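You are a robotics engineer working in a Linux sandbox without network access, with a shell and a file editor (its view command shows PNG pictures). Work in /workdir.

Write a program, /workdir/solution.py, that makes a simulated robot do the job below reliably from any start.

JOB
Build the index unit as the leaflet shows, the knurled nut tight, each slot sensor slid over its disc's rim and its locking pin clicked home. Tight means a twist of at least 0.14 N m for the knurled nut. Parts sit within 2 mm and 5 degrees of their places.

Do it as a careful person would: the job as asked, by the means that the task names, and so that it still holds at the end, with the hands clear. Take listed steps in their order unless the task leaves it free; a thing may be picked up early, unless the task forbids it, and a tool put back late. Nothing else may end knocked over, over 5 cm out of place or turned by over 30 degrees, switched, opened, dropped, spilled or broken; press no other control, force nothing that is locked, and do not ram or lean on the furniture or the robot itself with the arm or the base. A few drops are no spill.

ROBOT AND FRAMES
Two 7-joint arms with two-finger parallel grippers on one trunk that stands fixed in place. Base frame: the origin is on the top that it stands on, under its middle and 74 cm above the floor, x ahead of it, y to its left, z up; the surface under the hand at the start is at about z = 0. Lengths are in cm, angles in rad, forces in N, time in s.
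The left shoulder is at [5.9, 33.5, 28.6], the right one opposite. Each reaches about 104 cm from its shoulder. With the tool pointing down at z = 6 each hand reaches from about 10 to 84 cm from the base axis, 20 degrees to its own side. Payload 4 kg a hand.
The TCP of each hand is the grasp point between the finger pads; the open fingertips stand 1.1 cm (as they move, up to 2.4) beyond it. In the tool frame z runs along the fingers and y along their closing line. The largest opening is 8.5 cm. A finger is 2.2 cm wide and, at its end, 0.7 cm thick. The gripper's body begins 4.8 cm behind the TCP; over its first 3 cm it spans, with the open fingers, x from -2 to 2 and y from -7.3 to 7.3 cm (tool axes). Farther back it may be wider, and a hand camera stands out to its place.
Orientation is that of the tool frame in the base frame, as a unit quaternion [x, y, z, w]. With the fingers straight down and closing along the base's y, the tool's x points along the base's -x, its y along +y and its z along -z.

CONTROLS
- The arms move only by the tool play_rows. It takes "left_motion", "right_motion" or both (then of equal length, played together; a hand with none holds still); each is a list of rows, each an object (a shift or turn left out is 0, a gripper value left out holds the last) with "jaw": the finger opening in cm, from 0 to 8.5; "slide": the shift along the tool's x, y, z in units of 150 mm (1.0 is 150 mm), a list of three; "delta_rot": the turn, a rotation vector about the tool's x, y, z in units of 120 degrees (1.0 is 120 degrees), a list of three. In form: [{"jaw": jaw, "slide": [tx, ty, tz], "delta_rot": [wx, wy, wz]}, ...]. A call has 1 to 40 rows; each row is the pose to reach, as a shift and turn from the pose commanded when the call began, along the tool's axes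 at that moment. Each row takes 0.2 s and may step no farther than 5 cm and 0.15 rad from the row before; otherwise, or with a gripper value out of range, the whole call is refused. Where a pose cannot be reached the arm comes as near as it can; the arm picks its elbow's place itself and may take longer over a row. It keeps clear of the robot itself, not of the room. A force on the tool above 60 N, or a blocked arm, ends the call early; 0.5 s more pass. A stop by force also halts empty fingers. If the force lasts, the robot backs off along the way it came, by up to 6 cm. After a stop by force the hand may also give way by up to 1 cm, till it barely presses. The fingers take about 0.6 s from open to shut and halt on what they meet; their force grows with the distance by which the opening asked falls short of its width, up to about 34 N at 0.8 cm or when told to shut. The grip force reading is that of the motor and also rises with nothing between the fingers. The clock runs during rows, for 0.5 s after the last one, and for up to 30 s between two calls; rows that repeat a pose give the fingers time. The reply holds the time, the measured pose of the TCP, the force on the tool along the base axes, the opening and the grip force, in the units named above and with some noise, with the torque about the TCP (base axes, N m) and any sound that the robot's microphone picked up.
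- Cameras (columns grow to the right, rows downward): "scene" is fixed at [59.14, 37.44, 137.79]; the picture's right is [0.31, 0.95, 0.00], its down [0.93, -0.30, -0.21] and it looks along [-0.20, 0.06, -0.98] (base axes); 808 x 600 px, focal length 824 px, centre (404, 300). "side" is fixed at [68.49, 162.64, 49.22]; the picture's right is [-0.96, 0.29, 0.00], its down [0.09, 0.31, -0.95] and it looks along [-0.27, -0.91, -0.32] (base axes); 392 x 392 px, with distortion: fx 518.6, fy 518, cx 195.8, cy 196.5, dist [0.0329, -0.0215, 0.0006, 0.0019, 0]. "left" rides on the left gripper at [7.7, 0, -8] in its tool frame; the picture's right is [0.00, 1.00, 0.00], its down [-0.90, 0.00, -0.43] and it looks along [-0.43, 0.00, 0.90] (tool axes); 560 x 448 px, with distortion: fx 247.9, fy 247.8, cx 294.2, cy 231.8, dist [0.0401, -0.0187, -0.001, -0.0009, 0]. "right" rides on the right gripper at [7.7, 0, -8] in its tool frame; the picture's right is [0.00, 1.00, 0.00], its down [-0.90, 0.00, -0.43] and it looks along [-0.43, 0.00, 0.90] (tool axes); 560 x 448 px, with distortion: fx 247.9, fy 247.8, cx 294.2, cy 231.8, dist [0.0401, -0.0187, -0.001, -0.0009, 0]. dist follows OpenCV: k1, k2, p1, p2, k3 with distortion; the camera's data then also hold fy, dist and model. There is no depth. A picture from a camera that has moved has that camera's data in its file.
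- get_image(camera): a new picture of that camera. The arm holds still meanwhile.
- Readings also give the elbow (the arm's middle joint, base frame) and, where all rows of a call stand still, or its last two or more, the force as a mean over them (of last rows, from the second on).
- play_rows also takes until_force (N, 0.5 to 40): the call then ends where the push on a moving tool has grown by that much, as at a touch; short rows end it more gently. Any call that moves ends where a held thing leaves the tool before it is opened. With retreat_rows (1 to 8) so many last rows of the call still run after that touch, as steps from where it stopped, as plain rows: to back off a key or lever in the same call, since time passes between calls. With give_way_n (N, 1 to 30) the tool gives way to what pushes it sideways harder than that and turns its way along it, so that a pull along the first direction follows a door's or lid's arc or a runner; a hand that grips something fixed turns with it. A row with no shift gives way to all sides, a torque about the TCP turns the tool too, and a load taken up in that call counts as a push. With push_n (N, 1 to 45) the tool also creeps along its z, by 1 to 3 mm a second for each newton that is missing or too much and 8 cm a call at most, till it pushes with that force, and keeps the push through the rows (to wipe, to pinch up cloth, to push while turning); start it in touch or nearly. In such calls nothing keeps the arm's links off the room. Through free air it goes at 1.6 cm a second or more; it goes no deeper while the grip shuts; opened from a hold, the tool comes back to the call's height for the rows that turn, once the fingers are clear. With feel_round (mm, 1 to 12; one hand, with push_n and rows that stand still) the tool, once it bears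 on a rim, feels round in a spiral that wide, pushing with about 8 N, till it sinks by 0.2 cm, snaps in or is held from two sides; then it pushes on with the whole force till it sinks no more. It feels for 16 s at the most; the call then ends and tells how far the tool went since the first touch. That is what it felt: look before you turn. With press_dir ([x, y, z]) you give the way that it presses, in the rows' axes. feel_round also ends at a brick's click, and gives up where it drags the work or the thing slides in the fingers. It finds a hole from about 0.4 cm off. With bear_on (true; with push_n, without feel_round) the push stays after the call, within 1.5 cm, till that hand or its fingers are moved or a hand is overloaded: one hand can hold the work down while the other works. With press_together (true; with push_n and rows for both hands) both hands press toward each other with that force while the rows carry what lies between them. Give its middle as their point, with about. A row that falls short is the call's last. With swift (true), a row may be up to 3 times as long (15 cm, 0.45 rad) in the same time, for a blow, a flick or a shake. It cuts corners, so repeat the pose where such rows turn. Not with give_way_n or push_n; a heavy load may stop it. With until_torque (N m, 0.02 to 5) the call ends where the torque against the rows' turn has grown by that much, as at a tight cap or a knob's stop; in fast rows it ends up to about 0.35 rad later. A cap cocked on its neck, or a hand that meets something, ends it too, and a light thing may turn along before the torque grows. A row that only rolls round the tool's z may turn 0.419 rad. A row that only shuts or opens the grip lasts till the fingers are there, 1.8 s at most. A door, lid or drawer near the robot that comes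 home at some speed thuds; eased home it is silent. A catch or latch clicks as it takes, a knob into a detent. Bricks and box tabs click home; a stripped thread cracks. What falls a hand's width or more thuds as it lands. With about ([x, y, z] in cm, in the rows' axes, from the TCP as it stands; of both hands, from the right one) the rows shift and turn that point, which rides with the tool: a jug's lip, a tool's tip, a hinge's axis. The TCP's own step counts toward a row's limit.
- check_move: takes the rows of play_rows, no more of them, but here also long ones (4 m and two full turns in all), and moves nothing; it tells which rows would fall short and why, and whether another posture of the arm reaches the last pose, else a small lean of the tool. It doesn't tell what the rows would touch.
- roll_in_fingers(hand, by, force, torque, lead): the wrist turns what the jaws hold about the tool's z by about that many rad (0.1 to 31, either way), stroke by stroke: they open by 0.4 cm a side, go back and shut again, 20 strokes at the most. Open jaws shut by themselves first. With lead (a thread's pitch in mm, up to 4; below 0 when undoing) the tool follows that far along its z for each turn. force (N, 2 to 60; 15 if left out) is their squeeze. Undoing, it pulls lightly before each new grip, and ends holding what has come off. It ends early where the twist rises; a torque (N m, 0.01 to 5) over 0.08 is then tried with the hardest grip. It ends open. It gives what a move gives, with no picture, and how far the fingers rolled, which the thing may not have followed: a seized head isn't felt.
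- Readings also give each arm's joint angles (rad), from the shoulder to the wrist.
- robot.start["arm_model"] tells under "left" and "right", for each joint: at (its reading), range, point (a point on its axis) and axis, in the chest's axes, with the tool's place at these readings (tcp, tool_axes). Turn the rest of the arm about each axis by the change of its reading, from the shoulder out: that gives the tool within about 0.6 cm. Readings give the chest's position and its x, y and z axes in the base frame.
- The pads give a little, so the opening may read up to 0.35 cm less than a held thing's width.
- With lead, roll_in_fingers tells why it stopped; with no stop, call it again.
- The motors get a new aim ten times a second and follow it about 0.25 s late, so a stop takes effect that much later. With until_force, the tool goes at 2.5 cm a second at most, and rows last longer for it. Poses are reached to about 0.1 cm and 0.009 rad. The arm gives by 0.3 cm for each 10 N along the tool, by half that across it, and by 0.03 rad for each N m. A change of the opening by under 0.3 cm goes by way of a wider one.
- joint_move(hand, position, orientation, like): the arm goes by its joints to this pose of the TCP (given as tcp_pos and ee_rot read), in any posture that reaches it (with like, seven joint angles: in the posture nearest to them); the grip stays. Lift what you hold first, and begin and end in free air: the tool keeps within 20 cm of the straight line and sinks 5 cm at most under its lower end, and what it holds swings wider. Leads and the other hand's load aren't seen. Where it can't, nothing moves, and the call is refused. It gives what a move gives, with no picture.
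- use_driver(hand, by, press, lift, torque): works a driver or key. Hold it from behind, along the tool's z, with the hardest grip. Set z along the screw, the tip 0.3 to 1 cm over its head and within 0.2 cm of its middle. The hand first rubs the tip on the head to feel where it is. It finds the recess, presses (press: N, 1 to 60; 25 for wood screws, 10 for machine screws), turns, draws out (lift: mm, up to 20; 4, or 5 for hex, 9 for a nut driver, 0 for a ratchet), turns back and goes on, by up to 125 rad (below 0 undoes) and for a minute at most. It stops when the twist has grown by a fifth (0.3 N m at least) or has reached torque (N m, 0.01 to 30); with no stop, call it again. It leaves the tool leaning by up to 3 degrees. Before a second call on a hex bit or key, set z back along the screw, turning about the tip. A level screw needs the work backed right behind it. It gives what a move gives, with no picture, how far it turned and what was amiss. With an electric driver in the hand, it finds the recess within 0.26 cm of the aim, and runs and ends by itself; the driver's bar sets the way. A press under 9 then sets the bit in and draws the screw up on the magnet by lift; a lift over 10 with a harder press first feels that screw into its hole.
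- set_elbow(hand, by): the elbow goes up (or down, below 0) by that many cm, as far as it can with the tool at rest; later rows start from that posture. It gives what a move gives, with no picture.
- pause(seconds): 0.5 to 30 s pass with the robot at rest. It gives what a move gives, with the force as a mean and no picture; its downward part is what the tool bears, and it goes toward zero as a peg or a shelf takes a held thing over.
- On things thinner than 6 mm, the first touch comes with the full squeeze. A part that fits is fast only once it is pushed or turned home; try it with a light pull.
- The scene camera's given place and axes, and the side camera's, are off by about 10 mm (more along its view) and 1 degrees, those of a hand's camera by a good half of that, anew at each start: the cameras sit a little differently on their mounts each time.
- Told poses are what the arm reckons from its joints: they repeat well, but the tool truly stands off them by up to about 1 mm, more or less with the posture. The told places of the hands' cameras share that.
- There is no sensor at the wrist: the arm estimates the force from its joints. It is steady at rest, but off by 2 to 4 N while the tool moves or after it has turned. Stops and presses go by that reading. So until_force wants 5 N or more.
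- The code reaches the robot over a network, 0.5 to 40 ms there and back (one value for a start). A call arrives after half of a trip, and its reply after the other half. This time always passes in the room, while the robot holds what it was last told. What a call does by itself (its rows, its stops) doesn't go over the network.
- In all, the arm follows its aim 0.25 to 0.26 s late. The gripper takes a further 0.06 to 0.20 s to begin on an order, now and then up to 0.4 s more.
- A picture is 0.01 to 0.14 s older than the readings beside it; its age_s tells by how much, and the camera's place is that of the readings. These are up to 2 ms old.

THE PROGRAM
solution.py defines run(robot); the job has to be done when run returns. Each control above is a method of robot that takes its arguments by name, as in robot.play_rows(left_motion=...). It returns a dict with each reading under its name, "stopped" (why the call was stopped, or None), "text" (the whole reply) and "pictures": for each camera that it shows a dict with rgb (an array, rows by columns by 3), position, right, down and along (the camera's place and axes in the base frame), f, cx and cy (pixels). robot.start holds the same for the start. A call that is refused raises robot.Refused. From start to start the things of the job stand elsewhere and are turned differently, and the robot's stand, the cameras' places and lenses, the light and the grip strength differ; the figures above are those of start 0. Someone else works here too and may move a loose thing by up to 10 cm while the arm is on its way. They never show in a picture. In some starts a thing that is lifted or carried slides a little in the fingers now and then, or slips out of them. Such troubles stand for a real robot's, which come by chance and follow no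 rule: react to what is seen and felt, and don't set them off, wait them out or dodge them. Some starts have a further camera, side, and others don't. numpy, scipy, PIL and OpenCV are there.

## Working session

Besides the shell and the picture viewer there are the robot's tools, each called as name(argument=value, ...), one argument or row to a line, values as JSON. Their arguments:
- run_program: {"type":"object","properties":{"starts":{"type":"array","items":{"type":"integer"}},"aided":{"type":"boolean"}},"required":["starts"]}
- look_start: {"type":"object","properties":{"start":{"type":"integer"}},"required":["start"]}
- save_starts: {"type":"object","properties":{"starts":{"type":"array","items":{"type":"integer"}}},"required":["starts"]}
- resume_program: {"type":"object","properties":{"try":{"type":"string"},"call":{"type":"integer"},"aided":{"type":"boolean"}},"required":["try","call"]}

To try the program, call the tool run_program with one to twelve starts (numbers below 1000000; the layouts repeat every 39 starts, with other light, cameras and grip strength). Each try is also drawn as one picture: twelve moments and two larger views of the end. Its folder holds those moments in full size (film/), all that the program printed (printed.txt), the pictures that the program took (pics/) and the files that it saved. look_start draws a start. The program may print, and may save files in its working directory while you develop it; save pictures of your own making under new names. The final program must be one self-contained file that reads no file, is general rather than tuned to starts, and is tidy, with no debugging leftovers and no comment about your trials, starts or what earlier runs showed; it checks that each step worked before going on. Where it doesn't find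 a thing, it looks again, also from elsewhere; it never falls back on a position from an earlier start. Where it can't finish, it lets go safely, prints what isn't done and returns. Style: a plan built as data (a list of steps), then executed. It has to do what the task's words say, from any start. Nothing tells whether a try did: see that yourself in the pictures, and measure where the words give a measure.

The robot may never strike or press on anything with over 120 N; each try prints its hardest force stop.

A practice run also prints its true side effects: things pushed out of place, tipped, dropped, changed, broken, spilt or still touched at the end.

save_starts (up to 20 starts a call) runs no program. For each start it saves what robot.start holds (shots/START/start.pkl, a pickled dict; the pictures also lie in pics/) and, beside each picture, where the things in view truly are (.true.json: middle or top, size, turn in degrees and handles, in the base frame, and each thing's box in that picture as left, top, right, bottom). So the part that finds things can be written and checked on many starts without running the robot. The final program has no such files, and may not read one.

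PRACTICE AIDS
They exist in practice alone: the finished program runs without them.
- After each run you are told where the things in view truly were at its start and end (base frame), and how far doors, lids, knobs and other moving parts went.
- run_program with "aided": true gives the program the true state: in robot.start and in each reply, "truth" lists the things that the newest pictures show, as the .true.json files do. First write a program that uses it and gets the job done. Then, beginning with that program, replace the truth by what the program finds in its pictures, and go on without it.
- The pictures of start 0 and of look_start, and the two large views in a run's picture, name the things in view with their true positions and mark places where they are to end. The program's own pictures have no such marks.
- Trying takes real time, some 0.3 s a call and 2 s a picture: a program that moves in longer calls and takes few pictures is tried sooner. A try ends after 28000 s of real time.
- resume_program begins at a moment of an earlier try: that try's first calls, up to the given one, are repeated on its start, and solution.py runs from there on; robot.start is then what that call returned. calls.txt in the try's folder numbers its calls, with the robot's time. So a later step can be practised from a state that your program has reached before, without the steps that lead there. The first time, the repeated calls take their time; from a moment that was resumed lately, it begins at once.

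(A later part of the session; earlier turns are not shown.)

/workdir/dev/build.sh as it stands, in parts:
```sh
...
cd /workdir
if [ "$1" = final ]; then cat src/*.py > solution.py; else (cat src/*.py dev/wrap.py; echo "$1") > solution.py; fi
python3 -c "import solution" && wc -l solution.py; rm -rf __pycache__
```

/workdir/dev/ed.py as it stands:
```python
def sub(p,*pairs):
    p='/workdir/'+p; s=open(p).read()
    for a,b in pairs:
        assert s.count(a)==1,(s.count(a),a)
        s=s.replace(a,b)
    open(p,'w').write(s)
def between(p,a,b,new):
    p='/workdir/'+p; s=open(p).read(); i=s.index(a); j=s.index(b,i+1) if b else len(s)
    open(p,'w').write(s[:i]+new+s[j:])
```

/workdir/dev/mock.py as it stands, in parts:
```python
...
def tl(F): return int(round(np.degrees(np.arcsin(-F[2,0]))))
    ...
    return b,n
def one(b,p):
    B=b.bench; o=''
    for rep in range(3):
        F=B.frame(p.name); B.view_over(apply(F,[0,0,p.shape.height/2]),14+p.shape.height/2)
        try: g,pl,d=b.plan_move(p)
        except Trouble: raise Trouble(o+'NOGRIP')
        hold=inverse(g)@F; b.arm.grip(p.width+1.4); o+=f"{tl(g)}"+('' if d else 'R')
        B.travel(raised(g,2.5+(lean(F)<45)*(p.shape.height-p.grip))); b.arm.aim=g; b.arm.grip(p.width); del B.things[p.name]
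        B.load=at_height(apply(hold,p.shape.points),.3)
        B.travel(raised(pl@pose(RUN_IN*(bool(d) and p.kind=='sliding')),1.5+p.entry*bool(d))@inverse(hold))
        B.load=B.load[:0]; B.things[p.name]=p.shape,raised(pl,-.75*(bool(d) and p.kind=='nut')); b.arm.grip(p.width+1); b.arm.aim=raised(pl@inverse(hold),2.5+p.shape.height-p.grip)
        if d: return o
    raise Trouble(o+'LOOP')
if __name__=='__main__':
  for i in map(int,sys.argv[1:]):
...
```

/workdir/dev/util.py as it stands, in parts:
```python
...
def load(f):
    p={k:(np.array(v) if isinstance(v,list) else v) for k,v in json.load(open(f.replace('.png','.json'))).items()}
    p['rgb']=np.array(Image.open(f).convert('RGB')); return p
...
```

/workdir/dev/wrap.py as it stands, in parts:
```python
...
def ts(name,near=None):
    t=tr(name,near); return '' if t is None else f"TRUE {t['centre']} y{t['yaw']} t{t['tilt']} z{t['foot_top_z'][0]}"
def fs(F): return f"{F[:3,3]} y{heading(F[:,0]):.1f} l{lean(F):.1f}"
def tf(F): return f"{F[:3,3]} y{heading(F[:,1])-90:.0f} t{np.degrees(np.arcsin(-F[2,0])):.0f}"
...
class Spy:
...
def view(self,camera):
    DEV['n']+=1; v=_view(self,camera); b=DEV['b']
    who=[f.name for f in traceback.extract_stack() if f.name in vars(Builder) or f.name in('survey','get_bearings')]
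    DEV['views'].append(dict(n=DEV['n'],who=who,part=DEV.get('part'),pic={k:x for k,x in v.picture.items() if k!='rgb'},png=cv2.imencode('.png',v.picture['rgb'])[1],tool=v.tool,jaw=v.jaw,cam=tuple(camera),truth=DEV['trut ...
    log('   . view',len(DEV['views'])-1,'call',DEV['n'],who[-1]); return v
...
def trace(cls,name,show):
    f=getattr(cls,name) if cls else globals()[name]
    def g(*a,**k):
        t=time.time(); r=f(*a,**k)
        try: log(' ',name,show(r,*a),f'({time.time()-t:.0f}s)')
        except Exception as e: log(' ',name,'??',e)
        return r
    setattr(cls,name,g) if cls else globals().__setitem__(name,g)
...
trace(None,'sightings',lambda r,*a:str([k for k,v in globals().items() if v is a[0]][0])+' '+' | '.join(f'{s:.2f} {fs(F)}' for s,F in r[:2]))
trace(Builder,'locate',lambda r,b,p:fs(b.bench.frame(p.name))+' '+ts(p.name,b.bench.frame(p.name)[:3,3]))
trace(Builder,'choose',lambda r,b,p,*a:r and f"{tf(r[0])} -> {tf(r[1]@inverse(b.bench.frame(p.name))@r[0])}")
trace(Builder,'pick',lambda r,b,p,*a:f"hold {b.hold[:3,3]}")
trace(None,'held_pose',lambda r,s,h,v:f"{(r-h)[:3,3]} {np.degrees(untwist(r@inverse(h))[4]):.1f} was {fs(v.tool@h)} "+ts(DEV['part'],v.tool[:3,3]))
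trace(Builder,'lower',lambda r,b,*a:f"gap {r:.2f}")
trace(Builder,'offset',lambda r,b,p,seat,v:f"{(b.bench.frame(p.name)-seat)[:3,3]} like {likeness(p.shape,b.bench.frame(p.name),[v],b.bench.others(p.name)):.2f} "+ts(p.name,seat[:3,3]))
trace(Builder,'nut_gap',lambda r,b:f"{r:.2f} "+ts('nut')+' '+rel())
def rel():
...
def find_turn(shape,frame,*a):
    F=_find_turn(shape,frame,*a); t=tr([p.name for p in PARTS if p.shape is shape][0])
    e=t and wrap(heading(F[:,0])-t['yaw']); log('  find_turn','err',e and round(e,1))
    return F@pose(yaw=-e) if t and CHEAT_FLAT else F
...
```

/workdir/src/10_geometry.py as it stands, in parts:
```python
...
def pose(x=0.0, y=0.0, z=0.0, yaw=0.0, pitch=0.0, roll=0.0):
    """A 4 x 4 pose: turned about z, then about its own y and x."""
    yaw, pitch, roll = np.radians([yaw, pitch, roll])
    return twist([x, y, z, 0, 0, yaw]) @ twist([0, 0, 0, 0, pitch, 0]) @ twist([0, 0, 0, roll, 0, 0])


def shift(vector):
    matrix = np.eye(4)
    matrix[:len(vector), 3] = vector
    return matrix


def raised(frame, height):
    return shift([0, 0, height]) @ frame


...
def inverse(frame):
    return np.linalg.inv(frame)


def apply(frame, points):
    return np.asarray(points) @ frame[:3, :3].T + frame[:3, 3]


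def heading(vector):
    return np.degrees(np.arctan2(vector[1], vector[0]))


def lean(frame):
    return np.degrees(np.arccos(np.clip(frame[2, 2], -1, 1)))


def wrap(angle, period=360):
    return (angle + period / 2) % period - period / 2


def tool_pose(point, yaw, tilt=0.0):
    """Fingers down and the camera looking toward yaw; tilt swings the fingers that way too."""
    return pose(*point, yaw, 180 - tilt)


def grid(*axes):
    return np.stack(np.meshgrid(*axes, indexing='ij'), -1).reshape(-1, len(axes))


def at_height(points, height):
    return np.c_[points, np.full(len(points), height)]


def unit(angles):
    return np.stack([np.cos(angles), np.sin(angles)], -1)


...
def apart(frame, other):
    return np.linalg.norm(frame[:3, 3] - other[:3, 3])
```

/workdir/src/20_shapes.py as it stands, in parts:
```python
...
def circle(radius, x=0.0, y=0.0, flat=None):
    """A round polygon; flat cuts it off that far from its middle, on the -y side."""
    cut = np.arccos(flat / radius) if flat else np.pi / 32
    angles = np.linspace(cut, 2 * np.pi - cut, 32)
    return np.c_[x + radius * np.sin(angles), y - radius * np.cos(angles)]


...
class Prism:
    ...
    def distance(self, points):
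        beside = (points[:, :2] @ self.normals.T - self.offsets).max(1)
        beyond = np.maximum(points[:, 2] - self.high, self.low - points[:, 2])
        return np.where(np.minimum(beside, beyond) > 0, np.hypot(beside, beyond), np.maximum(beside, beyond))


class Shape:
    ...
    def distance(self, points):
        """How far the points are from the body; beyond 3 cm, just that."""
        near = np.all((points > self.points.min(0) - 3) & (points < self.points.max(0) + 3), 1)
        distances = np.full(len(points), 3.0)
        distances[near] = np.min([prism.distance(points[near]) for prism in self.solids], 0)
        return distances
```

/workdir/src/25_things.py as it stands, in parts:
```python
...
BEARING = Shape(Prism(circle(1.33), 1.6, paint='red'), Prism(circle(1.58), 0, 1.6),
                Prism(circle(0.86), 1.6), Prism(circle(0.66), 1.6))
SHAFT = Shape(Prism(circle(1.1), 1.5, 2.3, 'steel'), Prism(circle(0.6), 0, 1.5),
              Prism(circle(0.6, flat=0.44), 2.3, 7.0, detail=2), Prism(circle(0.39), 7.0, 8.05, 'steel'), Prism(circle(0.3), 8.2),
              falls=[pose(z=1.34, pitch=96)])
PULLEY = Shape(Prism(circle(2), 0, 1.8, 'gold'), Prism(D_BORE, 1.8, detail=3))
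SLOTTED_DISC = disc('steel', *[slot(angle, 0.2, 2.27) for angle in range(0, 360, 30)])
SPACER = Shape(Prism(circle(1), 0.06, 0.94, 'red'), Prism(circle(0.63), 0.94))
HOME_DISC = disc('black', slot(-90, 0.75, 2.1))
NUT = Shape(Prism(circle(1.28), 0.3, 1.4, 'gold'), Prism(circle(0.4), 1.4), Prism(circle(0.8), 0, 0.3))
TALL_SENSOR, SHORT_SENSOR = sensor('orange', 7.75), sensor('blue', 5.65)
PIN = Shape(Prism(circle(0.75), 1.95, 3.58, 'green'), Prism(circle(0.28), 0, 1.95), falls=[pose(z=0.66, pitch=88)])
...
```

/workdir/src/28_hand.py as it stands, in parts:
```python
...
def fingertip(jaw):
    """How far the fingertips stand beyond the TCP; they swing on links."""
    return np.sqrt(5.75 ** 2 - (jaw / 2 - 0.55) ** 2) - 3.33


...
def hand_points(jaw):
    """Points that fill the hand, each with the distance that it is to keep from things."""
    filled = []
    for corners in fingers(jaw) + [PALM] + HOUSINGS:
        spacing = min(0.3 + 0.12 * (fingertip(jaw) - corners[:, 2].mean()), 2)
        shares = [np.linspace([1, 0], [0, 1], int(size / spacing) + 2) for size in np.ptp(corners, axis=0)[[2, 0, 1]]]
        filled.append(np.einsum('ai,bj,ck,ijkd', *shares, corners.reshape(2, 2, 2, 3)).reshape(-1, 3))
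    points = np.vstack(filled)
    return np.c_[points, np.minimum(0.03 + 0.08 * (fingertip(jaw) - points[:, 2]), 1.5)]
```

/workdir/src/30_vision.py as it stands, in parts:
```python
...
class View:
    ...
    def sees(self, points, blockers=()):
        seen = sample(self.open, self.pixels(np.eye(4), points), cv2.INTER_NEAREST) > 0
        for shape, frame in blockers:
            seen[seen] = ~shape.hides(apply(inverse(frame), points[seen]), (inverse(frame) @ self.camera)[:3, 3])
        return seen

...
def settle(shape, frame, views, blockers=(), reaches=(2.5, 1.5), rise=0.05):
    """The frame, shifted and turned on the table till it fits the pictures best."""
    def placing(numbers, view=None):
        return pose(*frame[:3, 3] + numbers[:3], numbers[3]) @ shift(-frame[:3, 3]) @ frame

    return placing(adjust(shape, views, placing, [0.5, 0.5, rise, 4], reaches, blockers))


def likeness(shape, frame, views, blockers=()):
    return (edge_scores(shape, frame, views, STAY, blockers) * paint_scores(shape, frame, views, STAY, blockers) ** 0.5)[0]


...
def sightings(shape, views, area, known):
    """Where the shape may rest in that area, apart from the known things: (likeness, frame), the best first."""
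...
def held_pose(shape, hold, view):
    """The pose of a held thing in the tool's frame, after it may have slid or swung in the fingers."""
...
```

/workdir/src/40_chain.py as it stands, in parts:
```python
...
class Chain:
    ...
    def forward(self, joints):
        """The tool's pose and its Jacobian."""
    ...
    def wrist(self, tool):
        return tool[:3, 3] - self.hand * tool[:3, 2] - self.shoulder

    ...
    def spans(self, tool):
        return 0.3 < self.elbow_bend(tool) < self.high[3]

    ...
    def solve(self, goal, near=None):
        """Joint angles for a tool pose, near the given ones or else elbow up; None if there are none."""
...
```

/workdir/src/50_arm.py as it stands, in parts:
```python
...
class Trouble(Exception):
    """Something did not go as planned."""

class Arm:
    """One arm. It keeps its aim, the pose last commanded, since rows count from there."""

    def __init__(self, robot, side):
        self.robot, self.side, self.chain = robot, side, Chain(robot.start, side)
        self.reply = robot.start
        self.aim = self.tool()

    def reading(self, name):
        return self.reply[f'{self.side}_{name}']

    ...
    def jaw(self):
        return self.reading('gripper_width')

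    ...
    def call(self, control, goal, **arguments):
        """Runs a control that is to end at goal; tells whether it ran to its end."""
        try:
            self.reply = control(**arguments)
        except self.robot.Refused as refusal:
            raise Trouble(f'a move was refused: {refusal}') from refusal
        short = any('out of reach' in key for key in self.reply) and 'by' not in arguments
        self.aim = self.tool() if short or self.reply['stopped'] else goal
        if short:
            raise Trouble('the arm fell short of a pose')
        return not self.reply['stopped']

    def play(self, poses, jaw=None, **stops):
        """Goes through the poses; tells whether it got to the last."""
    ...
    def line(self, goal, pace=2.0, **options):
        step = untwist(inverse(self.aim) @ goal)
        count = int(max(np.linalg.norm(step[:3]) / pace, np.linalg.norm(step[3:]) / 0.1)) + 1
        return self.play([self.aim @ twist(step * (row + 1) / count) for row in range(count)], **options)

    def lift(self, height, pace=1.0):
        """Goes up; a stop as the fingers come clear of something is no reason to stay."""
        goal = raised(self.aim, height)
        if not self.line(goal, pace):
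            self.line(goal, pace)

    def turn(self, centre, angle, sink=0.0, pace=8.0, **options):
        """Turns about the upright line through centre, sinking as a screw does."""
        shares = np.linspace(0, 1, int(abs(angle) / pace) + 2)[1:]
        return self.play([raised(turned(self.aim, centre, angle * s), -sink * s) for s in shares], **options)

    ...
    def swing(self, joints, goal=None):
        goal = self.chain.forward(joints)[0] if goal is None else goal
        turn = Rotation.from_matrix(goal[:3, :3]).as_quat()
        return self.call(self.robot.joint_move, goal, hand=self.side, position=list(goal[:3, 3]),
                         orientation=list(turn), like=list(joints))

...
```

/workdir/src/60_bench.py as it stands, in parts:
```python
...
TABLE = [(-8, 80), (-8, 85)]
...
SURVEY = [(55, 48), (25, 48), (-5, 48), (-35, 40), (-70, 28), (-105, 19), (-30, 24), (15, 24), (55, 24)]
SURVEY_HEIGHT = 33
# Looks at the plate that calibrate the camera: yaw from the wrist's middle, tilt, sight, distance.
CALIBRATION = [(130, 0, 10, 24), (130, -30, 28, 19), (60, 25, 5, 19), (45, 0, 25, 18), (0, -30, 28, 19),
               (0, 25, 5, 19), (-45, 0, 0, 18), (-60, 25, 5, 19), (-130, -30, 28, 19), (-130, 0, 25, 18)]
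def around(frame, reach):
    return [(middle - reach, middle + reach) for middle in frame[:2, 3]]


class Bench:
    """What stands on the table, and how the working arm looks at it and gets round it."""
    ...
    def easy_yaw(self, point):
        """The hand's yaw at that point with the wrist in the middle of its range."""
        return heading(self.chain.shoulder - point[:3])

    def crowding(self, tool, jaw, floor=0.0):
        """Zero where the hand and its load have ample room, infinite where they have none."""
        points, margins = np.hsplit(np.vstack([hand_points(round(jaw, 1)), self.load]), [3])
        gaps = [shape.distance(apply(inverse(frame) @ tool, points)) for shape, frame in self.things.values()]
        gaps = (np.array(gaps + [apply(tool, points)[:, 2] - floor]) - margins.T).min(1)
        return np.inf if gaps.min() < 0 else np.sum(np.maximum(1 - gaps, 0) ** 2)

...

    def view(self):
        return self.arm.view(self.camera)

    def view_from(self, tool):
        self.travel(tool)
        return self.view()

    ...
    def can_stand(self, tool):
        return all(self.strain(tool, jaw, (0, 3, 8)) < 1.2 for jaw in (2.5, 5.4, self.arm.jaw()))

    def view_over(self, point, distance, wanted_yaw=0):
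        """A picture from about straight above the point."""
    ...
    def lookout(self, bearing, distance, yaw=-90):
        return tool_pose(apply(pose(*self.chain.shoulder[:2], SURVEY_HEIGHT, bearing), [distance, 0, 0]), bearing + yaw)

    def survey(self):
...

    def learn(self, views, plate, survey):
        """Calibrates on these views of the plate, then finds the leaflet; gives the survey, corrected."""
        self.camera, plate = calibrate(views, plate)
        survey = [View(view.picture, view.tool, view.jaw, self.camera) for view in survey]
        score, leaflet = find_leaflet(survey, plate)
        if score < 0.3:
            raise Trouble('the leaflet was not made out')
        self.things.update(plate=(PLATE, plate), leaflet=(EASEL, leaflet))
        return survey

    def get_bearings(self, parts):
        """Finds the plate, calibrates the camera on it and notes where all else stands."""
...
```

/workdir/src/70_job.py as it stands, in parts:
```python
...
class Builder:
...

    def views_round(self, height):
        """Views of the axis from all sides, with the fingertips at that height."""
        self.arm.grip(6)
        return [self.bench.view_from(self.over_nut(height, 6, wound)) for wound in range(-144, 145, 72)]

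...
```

```bash
cd /workdir && python3 - <<'E'
exec(open('dev/ed.py').read())
sub('src/28_hand.py',("np.minimum(0.03 + 0.08 * (fingertip(jaw) - points[:, 2]), 1.5)","np.minimum(0.03 + 0.05 * (fingertip(jaw) - points[:, 2]), 0.6)"))
between('src/60_bench.py','    def crowding','    def view(self)','''    def gaps(self, tool, jaw, floor=0.0):
        """The room that the hand and its load have to spare, toward each thing and the floor."""
        points, margins = np.hsplit(np.vstack([hand_points(round(jaw, 1)), self.load]), [3])
        distances = [shape.distance(apply(inverse(frame) @ tool, points)) for shape, frame in self.things.values()]
        return (np.array(distances + [apply(tool, points)[:, 2] - floor]) - margins.T).min(1)

    def strain(self, tool, jaw, heights):
        """How awkward it is to hold the hand at those heights above the pose; infinite if it can't be."""
        poses = [raised(tool, height) for height in heights]
        shunned = any(np.allclose(tool[:2], bad[:2], atol=[0.2, 0.2, 0.1, 1]) for bad in self.shunned)
        if shunned or not all(map(self.chain.spans, poses)):
            return np.inf
        gaps = np.min([self.gaps(goal, jaw) for goal in poses], 0)
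        if gaps.min() < 0 or self.chain.solve(poses[-1]) is None or (joints := self.chain.solve(tool)) is None:
            return np.inf
        return 3 * np.sum(np.maximum(1 - gaps / 1.5, 0) ** 2) + 0.05 * joints[6] ** 2

    def leg(self, start, joints, goal, room):
        """The lowest way up, over and down to goal with that much room: poses, and the joints of its swing."""
        for height in range(int(min(start[2, 3], goal[2, 3])), 50, 3):
            up, over = [raised(end, max(0, height - end[2, 3])) for end in (start, goal)]
            first, last = self.chain.solve(up, joints), self.chain.solve(over)
            if first is None or last is None:
                continue
            way = np.linspace(first, last, int(np.abs((last - first) * LEVERS).max()) + 2)
            floor = 8 if apart(up, over) > 12 else 0
            tools = (self.chain.forward(angles)[0] for angles in np.roll(way, 1, 0))
            if all(self.gaps(tool, self.arm.jaw(), floor).min() > room for tool in tools):
                return up, over, goal, way
        return None

    def route(self, goal):
        """The legs of a way to goal, by way of a lookout if there is no straight one."""
        start, joints = self.arm.aim, self.arm.joints()
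        bearings = sorted(range(-160, 61, 20), key=lambda angle: abs(angle - heading(self.chain.wrist(goal))))
        for room in 1.2, 0.5, 0.1:
            if leg := self.leg(start, joints, goal, room):
                return [leg]
            for bearing, yaw in grid(bearings, [-90, 90]):
                hub = self.lookout(bearing, 17, yaw)
                if (second := self.leg(hub, None, goal, room)) and (first := self.leg(start, joints, hub, room)):
                    return [first, second]
        raise OutOfReach('there is no free way')

    def travel(self, goal):
        arm = self.arm
        try:
            for up, over, down, way in self.route(goal):
                swings = [(way[len(way) // 2], None)] * int(np.ptp(way, axis=0)[:6].max() > 1.2) + [(way[-1], over)]
                if not ((apart(arm.aim, up) == 0 or arm.line(up)) and all(arm.swing(*swing) for swing in swings)
                        and (apart(over, down) == 0 or arm.line(down))):
                    raise Trouble(f'the arm was stopped on its way: {arm.reply["stopped"]}')
        except OutOfReach:
            self.shunned.append(goal)
            raise

''')
sub('src/60_bench.py',("SURVEY_HEIGHT = 33\n","SURVEY_HEIGHT = 33\nLEVERS = [40, 40, 20, 30, 15, 15, 6]  # about how far the hand goes for one rad of each joint\n"),
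("< 1.2 for jaw","< 0.7 for jaw"),
("    def learn(",'''    def is_gone(self, name, view):
        """Whether the view has the thing's place in sight, and nothing like the thing there."""
        shape, frame = self.things[name]
        face = apply(frame, shape.painted[0].face)
        if apart(frame, view.camera) > 30 or view.sees(face, self.others(name)).mean() < 0.8:
            return False
        return likeness(shape, settle(shape, frame, [view]), [view], self.others(name)) < 0.12

    def learn('''))
sub('src/50_arm.py',('''class Arm:''','''class OutOfReach(Trouble):
    """The arm cannot get to a pose."""


class Arm:'''),("raise Trouble(f'a move was refused","raise OutOfReach(f'a move was refused"),("raise Trouble('the arm fell","raise OutOfReach('the arm fell"),
("        self.aim = self.tool()\n\n","        self.aim = self.tool()\n        self.sounds = ''\n\n"),
("        short = any(","        self.sounds += str(self.reply.get('heard', ''))\n        short = any("))
s=open('src/70_job.py').read()
tail=s[s.index('    def views_round'):]
open('src/70_job.py','w').write('''

# ------------------------------------------------------------------- parts

class Part(NamedTuple):
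    name: str
    shape: Shape
    kind: str  # round, pin and nut fit at any turn; keyed has a D bore; a sensor slides along its channel
    seat: np.ndarray  # its place on the plate
    entry: float  # how far above its seat it may first meet something
    width: float  # across the grip
    grip: float  # the fingertips' height above its foot
    push: float = 9  # the force that seats it, N


class Grip(NamedTuple):
    tool: np.ndarray
    width: float


PARTS = [
    Part('bearing', BEARING, 'round', pose(z=1.7), 0.8, 3.2, 0.95, 12),
    Part('shaft', SHAFT, 'round', pose(z=1.8), 1.5, 1.15, 3.0),
    Part('pulley', PULLEY, 'keyed', pose(z=4.1), 5.9, 4.0, 0.3),
    Part('slotted disc', SLOTTED_DISC, 'keyed', pose(z=5.9), 4.1, 2.4, 0.33),
    Part('spacer', SPACER, 'round', pose(z=7.0), 3.0, 2.0, 0.2),
    Part('home disc', HOME_DISC, 'keyed', pose(z=8.0), 2.0, 2.4, 0.33),
    Part('nut', NUT, 'nut', pose(z=9.9), 0.1, 2.6, 0.35, 6),
    Part('short sensor', SHORT_SENSOR, 'sensor', pose(3.73, 0, 1.2), 0.3, 2.0, 3.4),
    Part('tall sensor', TALL_SENSOR, 'sensor', pose(-3.73, 0, 1.2, 180), 0.3, 2.0, 4.8),
    Part('first pin', PIN, 'pin', pose(6.1, 0, 0.4), 1.8, 1.5, 2.1, 20),
    Part('second pin', PIN, 'pin', pose(-6.1, 0, 0.4), 1.8, 1.5, 2.1, 20)]
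PART = {part.name: part for part in PARTS}
# Colourful parts are found first, so that the plain ones are not taken for them.
FINDING_ORDER = sorted(PARTS, key=lambda part: (part.shape.painted[0].paint == 'steel', -part.width))

ATTEMPTS = 5
TILTS = [0, 5, -5, 12, -12, 22, -22, 32, -32, 45, -45, 55, -55]
PAD = 1.1  # half a finger's width
OPENING = 1.4  # how much wider than a part the fingers come down round it
RUN_IN = 2.5  # how far behind its seat a sensor is set down
STROKE, PITCH, NUT_HOME, NUT_PRESS, PRESS_JAW = 260, 0.125, 9.15, 42, 1.45
NUDGES = [(0, 0)] + [radius * unit(np.radians(angle)) for radius, step in ((0.1, 90), (0.2, 45), (0.32, 30))
                     for angle in range(0, 360, step)]


def slant(tool):
    return 180 - lean(tool)


def handles(part, upright):
    """Where a part can be gripped: x and the fingertips' z on it, the hand's yaws from it, and its width there."""
    if part.kind == 'sensor' and upright:
        places = (0.55, part.grip), (0.9, part.grip), (-0.15, part.grip + 0.8), (3.1, 0.35)
        return [(x, z, (0, 180), part.width) for x, z in places] + [(-0.55, part.grip, (90, 270), part.width)]
    if upright:
        return [(0, part.grip, range(0, 360, 15), part.width)]
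    endwise = [(0, part.shape.height / 2 - PAD, (90, 270), part.shape.height)] * (part.kind == 'pin')
    return [(-0.55 * (part.kind == 'sensor'), part.grip, (0, 180), part.width)] + endwise


def grips(part, frame, tilt):
    """The grips with that tilt on the part, as it stands or lies."""
    corner, upright = PAD * np.abs(unit(np.radians(tilt))).sum(), lean(frame) < 45
    for x, z, yaws, width in handles(part, upright):
        point = apply(frame, [x, 0, z + corner])
        if not upright:
            point[2] = apply(frame, part.shape.points)[:, 2].min() + 0.15 + corner
        for yaw in yaws:
            tool = tool_pose(point, heading(frame[:, 0 if upright else 2]) + yaw, tilt)
            yield Grip(tool @ pose(z=PAD - fingertip(width)), width)


class Handler:
    """Finds parts, picks them up and puts them in their places, with the left arm."""

    def __init__(self, robot):
        self.arm, self.idle_arm = Arm(robot, 'left'), Arm(robot, 'right')
        self.bench = Bench(self.arm)
        self.loose = set(PART)
        self.hold = None  # the held part's pose in the tool's frame
        self.flat = 0.0  # the shaft's turn on the plate

    def plate(self):
        return self.bench.frame('plate')

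    def wound(self, tool):
        """How far the wrist is wound from the middle of its range."""
        return wrap(heading(-tool[:, 0]) - self.bench.easy_yaw(tool[:, 3]))

    # ---- finding a part

    def guesses(self, part):
        """Frames where the part may be: where it was last, then nearby, then anywhere."""
        bench = self.bench
        if part.name in bench.things:
            last = bench.frame(part.name)
            yield last
            views = [bench.view_over(last[:3, 3] * [1, 1, 0], 30, yaw) for yaw in (-90, 90)]
            for _, frame in sightings(part.shape, views, around(last, 16), bench.others(part.name))[:2]:
                yield frame
        for _, frame in sightings(part.shape, bench.survey(), TABLE, bench.others(part.name))[:5]:
            yield frame

    def search(self, part):
        """Notes where the part is; gives the close view that shows it."""
        bench = self.bench
        for guess in self.guesses(part):
            bench.things[part.name] = part.shape, guess
            middle = guess @ pose(z=part.shape.height / 2)
            view = bench.view_over(middle[:3, 3], 14 + part.shape.height / 2)
            for score, frame in sightings(part.shape, [view], around(middle, 6), bench.others(part.name))[:1]:
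                if score > 0.22:
                    frame = find_turn(part.shape, frame, [view]) if part.kind == 'keyed' else frame
                    bench.things[part.name] = part.shape, frame
                    return view
        raise Trouble(f'the {part.name} was not found')

    def follow_neighbours(self, part, view):
        """Looks for the loose parts that are missing from the view; tells whether any has moved."""
        bench, moved = self.bench, False
        for name in sorted(self.loose & bench.things.keys() - {part.name}):
            if bench.is_gone(name, view):
                last = bench.frame(name)
                self.search(PART[name])
                moved |= apart(last, bench.frame(name)) > 0.5
        return moved

    # ---- choosing a grip

    def seats(self, part):
        seat = self.plate() @ part.seat
        yaws = {'keyed': [self.flat], 'sensor': [0]}.get(part.kind, range(0, 360, 15))
        return [seat @ pose(yaw=yaw) for yaw in yaws]

    def seat_strain(self, part, tool, width):
        if width != part.width or part.kind == 'nut' and (slant(tool) > 3 or abs(self.wound(tool) - STROKE / 2) > 8):
            return np.inf
        strain = self.bench.strain(tool, width + 1, (0, 2, part.entry + 3))
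        if part.kind == 'sensor':
            behind = shift(RUN_IN * (self.plate() @ part.seat)[:3, 0]) @ tool
            strain = max(strain, self.bench.strain(behind, width, (0, 3)))
        return strain

    def rests(self, part, posture):
        """Free places in front of the plate where a part can be set down and gripped anew."""
        places = [self.plate() @ pose(x, y) for y, x in grid([-9, -13, -17], [-6, -12, 0, -18, 6, -24])]
        free = [place for place in places if self.arm.chain.spans(tool_pose(place[:3, 3], 0))
                and all(shape.distance(apply(inverse(frame) @ place, at_height(circle(2.5), 1))).min() > 2.5
                        for shape, frame in self.bench.others(part.name))]
        return [place @ pose(yaw=yaw) @ posture for place in free[:2] for yaw in range(0, 360, 30)]

    def rest_strain(self, part, tool, width):
        return self.bench.strain(tool, width + 1, (0, 3))

    def choose(self, part, places, strain):
        """The easiest grip that takes the part to one of the places, and that place; or None."""
        frame = self.bench.frame(part.name)
        best, choice, known = np.inf, None, {}
        for tilt in TILTS:
            if choice and abs(tilt) > slant(choice[0].tool) + 13:
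                break
            for grip in grips(part, frame, tilt):
                picking = self.bench.strain(grip.tool, grip.width + OPENING, (0, 2, 5, 12)) + slant(grip.tool) / 20
                for place in places if picking < best else []:
                    tool = place @ inverse(frame) @ grip.tool
                    key = tuple(tool.round(2).flat)
                    if key not in known:
                        known[key] = strain(part, tool, grip.width) + slant(tool) / 20
                    if picking + known[key] < best:
                        best, choice = picking + known[key], (grip, place)
        return choice

    def plan_move(self, part):
        """A grip, a place, and whether that is the part's seat; else it is only stood up or brought into the open."""
        frame = self.bench.frame(part.name)
        if choice := self.choose(part, self.seats(part), self.seat_strain):
            return *choice, True
        for posture in np.eye(4), shift(-frame[:2, 3]) @ frame:
            if choice := self.choose(part, self.rests(part, posture), self.rest_strain):
                return *choice, False
        raise Trouble(f'the {part.name} cannot be gripped where it is')

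    # ---- handling

    def pick(self, part, grip, first_view):
        """Grips the part; gives the frame where it stands."""
        arm, bench = self.arm, self.bench
        seen = bench.frame(part.name)
        arm.grip(grip.width + OPENING)
        top = apply(seen, part.shape.points)[:, 2].max()
        views = [first_view, bench.view_from(raised(grip.tool, top + 5 - grip.tool[2, 3]))]
        frame = settle(part.shape, seen, views, rise=0.3)
        if likeness(part.shape, frame, views[1:]) < 0.2 or apart(frame, settle(part.shape, frame, views[1:])) > 0.4:
            raise Trouble(f'the {part.name} is no longer there')
        tool = frame @ inverse(seen) @ grip.tool
        if part.kind == 'keyed':
            frame = find_turn(part.shape, frame, views)
        if not arm.line(tool, 0.5, until_force=10) and apart(arm.aim, tool) > 0.3:
            raise Trouble(f'the fingers met something above the {part.name}')
        arm.grip(0)
        if abs(arm.jaw() - grip.width) > 0.4:
            raise Trouble(f'the fingers missed the {part.name}')
        self.hold = inverse(arm.tool()) @ frame
        self.hold[1, 3] = (inverse(tool) @ frame)[1, 3]
        del bench.things[part.name]
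        return frame

    def carry(self, part, place):
        """Brings the held part to just above the place."""
        self.bench.load = at_height(apply(self.hold, part.shape.points), 0.1)
        self.bench.travel(raised(place, 1.5) @ inverse(self.hold))
        self.bench.load = self.bench.load[:0]

    def check_hold(self, part):
        """Sees how the part sits in the fingers by now."""
        if self.arm.jaw() < 0.3:
            raise Trouble(f'the {part.name} slipped out')
        self.hold = held_pose(part.shape, self.hold, self.bench.view())

    def lower(self, place, height, force):
        """Lowers the held part from that height till it bears; tells how far above the place it stays."""
        tool = place @ inverse(self.hold)
        self.arm.line(raised(tool, height), 0.5)
        self.arm.line(raised(tool, -0.2 - force / 20), 0.15, until_force=force)
        return self.arm.tool()[2, 3] - tool[2, 3]

    def set_down(self, part, place):
        self.carry(part, place)
        self.check_hold(part)
        self.lower(place, 0.6, 6)

    def let_go(self, part):
        arm, bench = self.arm, self.bench
        if self.hold is not None:
            bench.things[part.name] = part.shape, arm.tool() @ self.hold
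        self.hold, bench.load = None, bench.load[:0]
        arm.line(arm.tool())
        arm.grip(min(max(part.width, arm.jaw()) + 1, 8.5))
        arm.lift(max(apply(bench.frame(part.name), part.shape.points)[:, 2].max() + 5 - arm.aim[2, 3], 1))

    def tries(self, part):
        """Small shifts and turns with which to feel for the way in."""
        turns = [side * angle for angle in range(12, 181, 12) for side in (1, -1)] * (part.kind == 'keyed')
        shifts, turns = [shift(nudge) for nudge in NUDGES], [pose(yaw=angle) for angle in turns]
        return shifts[:1] + turns[:2] + shifts[1:5] + turns[2:] + shifts[5:]

    def insert(self, part, seat):
        arm, gap = self.arm, part.entry
        self.carry(part, raised(seat, part.entry))
        for attempt in self.tries(part):
            if np.isinf(self.bench.strain(seat @ attempt @ inverse(self.hold), part.width, [gap + 0.3])):
                continue
            self.check_hold(part)
            arm.sounds = ''
            gap = self.lower(seat @ attempt, gap + 0.3, part.push)
            if gap < 0.2 and (part.kind != 'pin' or 'snap' in arm.sounds):
                break
            arm.lift(0.5)
        else:
            raise Trouble(f'the {part.name} did not go in')
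        if part.kind == 'keyed':
            self.flat += heading(attempt[:, 0])
        if part.kind == 'nut':
            arm.line(raised(arm.aim, -0.4))
            arm.turn(seat[:, 3], -STROKE, PITCH * STROKE / 360)

    def slide_in(self, part, seat):
        """Sets a sensor down behind its seat, wiggles it in between the rails and slides it up to the stop."""
        arm, behind = self.arm, seat @ pose(RUN_IN)
        self.carry(part, raised(behind, part.entry))
        self.check_hold(part)
        if self.lower(behind, part.entry + 0.3, part.push) > 0.08:
            arm.play([behind @ pose(0, y, -0.3) @ inverse(self.hold) for y in 0.35 * np.sin(np.linspace(0, 2 * np.pi, 20))])
        gap = (arm.tool() @ self.hold - seat)[2, 3]
        if gap > 0.2:
            raise Trouble(f'the {part.name} did not drop into its channel')
        arm.line(behind @ pose(z=gap) @ inverse(self.hold))
        arm.line(seat @ pose(-0.2, 0, gap) @ inverse(self.hold), 0.2, until_force=15)
        if apart(arm.tool() @ self.hold, seat) > 0.4:
            arm.line(behind @ pose(z=gap) @ inverse(self.hold), 0.3)
            raise Trouble(f'the {part.name} did not slide home')

    def check_seat(self, part, seat, view):
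        """Makes sure that the picture shows the part in its seat."""
        others = self.bench.others(part.name)
        frame = settle(part.shape, seat, [view], others, (4, 2.5, 1.5))
        if apart(frame, seat) > 0.4 or likeness(part.shape, frame, [view], others) < 0.15:
            raise Trouble(f'the {part.name} is not in its place')
        self.bench.things[part.name] = part.shape, seat

    def move(self, part):
        """Takes the part to its seat, and gives that; or only to where it can be gripped better."""
        view = self.search(part)
        if self.follow_neighbours(part, view):
            view = self.search(part)
        grip, place, seated = self.plan_move(part)
        try:
            home = self.pick(part, grip, view)
            try:
                (self.set_down if not seated else self.slide_in if part.kind == 'sensor' else self.insert)(part, place)
            except Trouble:
                if self.arm.jaw() > 0.3:
                    self.set_down(part, home)
                raise
        finally:
            self.let_go(part)
        return place if seated else None

    def fit(self, name):
        for _ in range(4):
            seat = self.move(PART[name])
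            if seat is not None:
                self.check_seat(PART[name], seat, self.bench.view())
                return self.loose.remove(name)
        raise Trouble(f'no grip takes the {name} to its place')


# --------------------------------------------------------------------- job

class Builder(Handler):
    """The steps of the job."""

    def make_room(self):
        for arm, height in (self.arm, SURVEY_HEIGHT), (self.idle_arm, 40):
            arm.line(raised(arm.aim, height - arm.aim[2, 3]))
        at = self.idle_arm.chain.at
        if not self.idle_arm.swing(np.array([at[0], -0.3, 0, 1.7, 0, 1.74, at[6]])):
            raise Trouble('the idle arm did not get out of the way')

    def look_around(self):
        self.bench.get_bearings(FINDING_ORDER)

'''+tail)
between('dev/mock.py','def one(','if __name__','''def one(b,p):
    B=b.bench; o=''
    for rep in range(4):
        F=B.frame(p.name); B.view_over(apply(F,[0,0,p.shape.height/2]),14+p.shape.height/2)
        try: (g,w),pl,d=b.plan_move(p)
        except Trouble: raise Trouble(o+'NOGRIP')
        hold=inverse(g)@F; b.arm.grip(w+1.4); o+=f"{tl(g)}"+('' if p.kind!='sensor' else 'x%.0f'%(10*(inverse(F)@g@pose(z=fingertip(w)-PAD))[0,3]))+('' if d else 'R')
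        up=lambda T,F:raised(T,apply(F,p.shape.points)[:,2].max()+5-T[2,3])
        B.travel(up(g,F)); b.arm.aim=g; b.arm.grip(w); del B.things[p.name]; b.hold=hold
        b.carry(p,raised(pl@pose(RUN_IN*(d and p.kind=='sensor')),p.entry*d))
        B.things[p.name]=p.shape,raised(pl,-.75*(d and p.kind=='nut')); b.arm.grip(w+1); b.arm.aim=up(pl@inverse(hold),pl)
        if d: return o
    raise Trouble(o+'LOOP')
''')
between('dev/wrap.py',"trace(Builder,'locate'","trace(None,'held_pose'",'''trace(Handler,'search',lambda r,b,p:p.name+' '+fs(b.bench.frame(p.name))+' '+ts(p.name,b.bench.frame(p.name)[:3,3]))
trace(Handler,'plan_move',lambda r,b,p:f"{tf(r[0].tool)} -> {tf(r[1]@inverse(b.bench.frame(p.name))@r[0].tool)} {'' if r[2] else 'RELAY'}")
''')
between('dev/wrap.py',"trace(Builder,'lower'","trace(Builder,'nut_gap'",'''trace(Handler,'lower',lambda r,b,*a:f"gap {r:.2f}")
trace(Handler,'check_seat',lambda r,b,p,seat,v:f"{((F:=settle(p.shape,seat,[v],b.bench.others(p.name),(4,2.5,1.5)))-seat)[:3,3]} like {likeness(p.shape,F,[v],b.bench.others(p.name)):.2f} "+ts(p.name,seat[:3,3]))
''')
sub('dev/wrap.py',("f.name in vars(Builder)","f.name in dir(Builder)"))
E
dev/all.sh mock.py
```

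```text
0 c9 0 0 0 0 0 0 0 0x9 0x9 -5 22 20s
1 c9 0 5 0 0 0 0 0 12x-2R0x9 0x9 -5 12 21s
2 c9 0 0 0 0 0 0 0 12x9 12x9 -5 22 20s
3 c9 0 5 0 0 0 0 0 5x9 0x9 22 22 18s
4 c9 0 0 0 0 0 0 0 -12x31 0x9 0 12 20s
5 c9 0 0 -12 0 0 0 0 0x9 5x9 -5 22 20s
6 c10 0 0 0 0 0 0 0 32x9 12x9 -5 12 25s
7 c8 22 0 5 0 0 0 0 45x-1 55x9 32 22 33s
8 c9 22 22 0 0 0 0 0 0x9 22x9 0 12 22s
9 c10 0 0 0 0 0 0 0 22x-1R0x9 0x9 -5 12 27s
10 c9 0 0 0 0 0 0 0 0x9 0x9 -12 12 23s
11 c9 0 5 22 0 0 0 0 0x9 22x9 -5 12 22s
12 c9 0 0 0 0 5 0 0 0x9 45x9 32 12 20s
13 c9 5 5 0 0 0 0 0 32x9R0x9 0x9 -45 12 21s
14 c9 0 22 0 0 0 0 0 0x9 12x9 -5 12 20s
15 c9 0 5 0 5 0 0 0 22x-2 32x-6R0x9 -5 12 22s
16 c9 0 0 0 0 0 0 0 22x-1R0x9 0x9 -5 12 23s
17 c8 5 32 22 0 22 0 0 0x-1R45x-1 22x-2R0x9 32 12 42s
18 c9 0 22 5 0 0 0 0 22x-6R0x9 0x9 -5 12 23s
19 c9 22 0 0 0 0 0 0 12x-1R0x9 22x9 0 12 21s
20 c10 0 0 0 0 0 0 0 12x9 0x9 -5 12 22s
21 c9 0 0 0 0 0 0 12R0 22x-1R0x9 0x9 -5 12 27s
22 c9 0 32 12 0 0 0 0 0x9 22x9 -5 12 20s
23 c9 0 32 0 0 0 0 0 5x9 0x9 22 12 20s
24 c9 12 0 0 0 5 0 0 0x-5R0x9 32x9 5 22 20s
25 c9 0 0 12 0 0 0 0 0x9 0x9 -5 32 23s
26 c9 0 12 0 0 5 0 0 5x9 -32x9 0 12 20s
27 c9 0 5 0 5 0 0 0 0x9 0x9 12 22 19s
28 c10 0 0 0 0 0 0 0 22x-2R0x9 0x9 -5 12 28s
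29 c9 0 0 32 0 0 5 0 32x-1R0x9 22x9 -45 12 23s
30 c9 0 0 0 0 0 0 -22R0 0x9 -22x-2 -5 12 31s
31 c10 0 22 0 0 0 0 0 0x9 0x9 -5 0R22 29s
32 c9 0 12 0 0 0 0 0 22x-2R0x9 0x9 5 12 22s
33 c9 0 0 32 0 0 0 12R0 0x9 12x9 5 12 20s
34 c10 0 0 0 0 0 0 0 22x-2R0x9 0x9 -5 12 24s
35 c9 0 0 22 12 22 0 0 0x9 -12x9 -45 5R-55 21s
36 c9 0 0 0 0 12 0 0 0x9 5x9 32 22 17s
37 c9 0 12 -5 0 0 0 0 0x9 -55x31 0 32 19s
38 c9 0 0 0 0 0 0 0 22x-2 22x9 -5 12 20s
```

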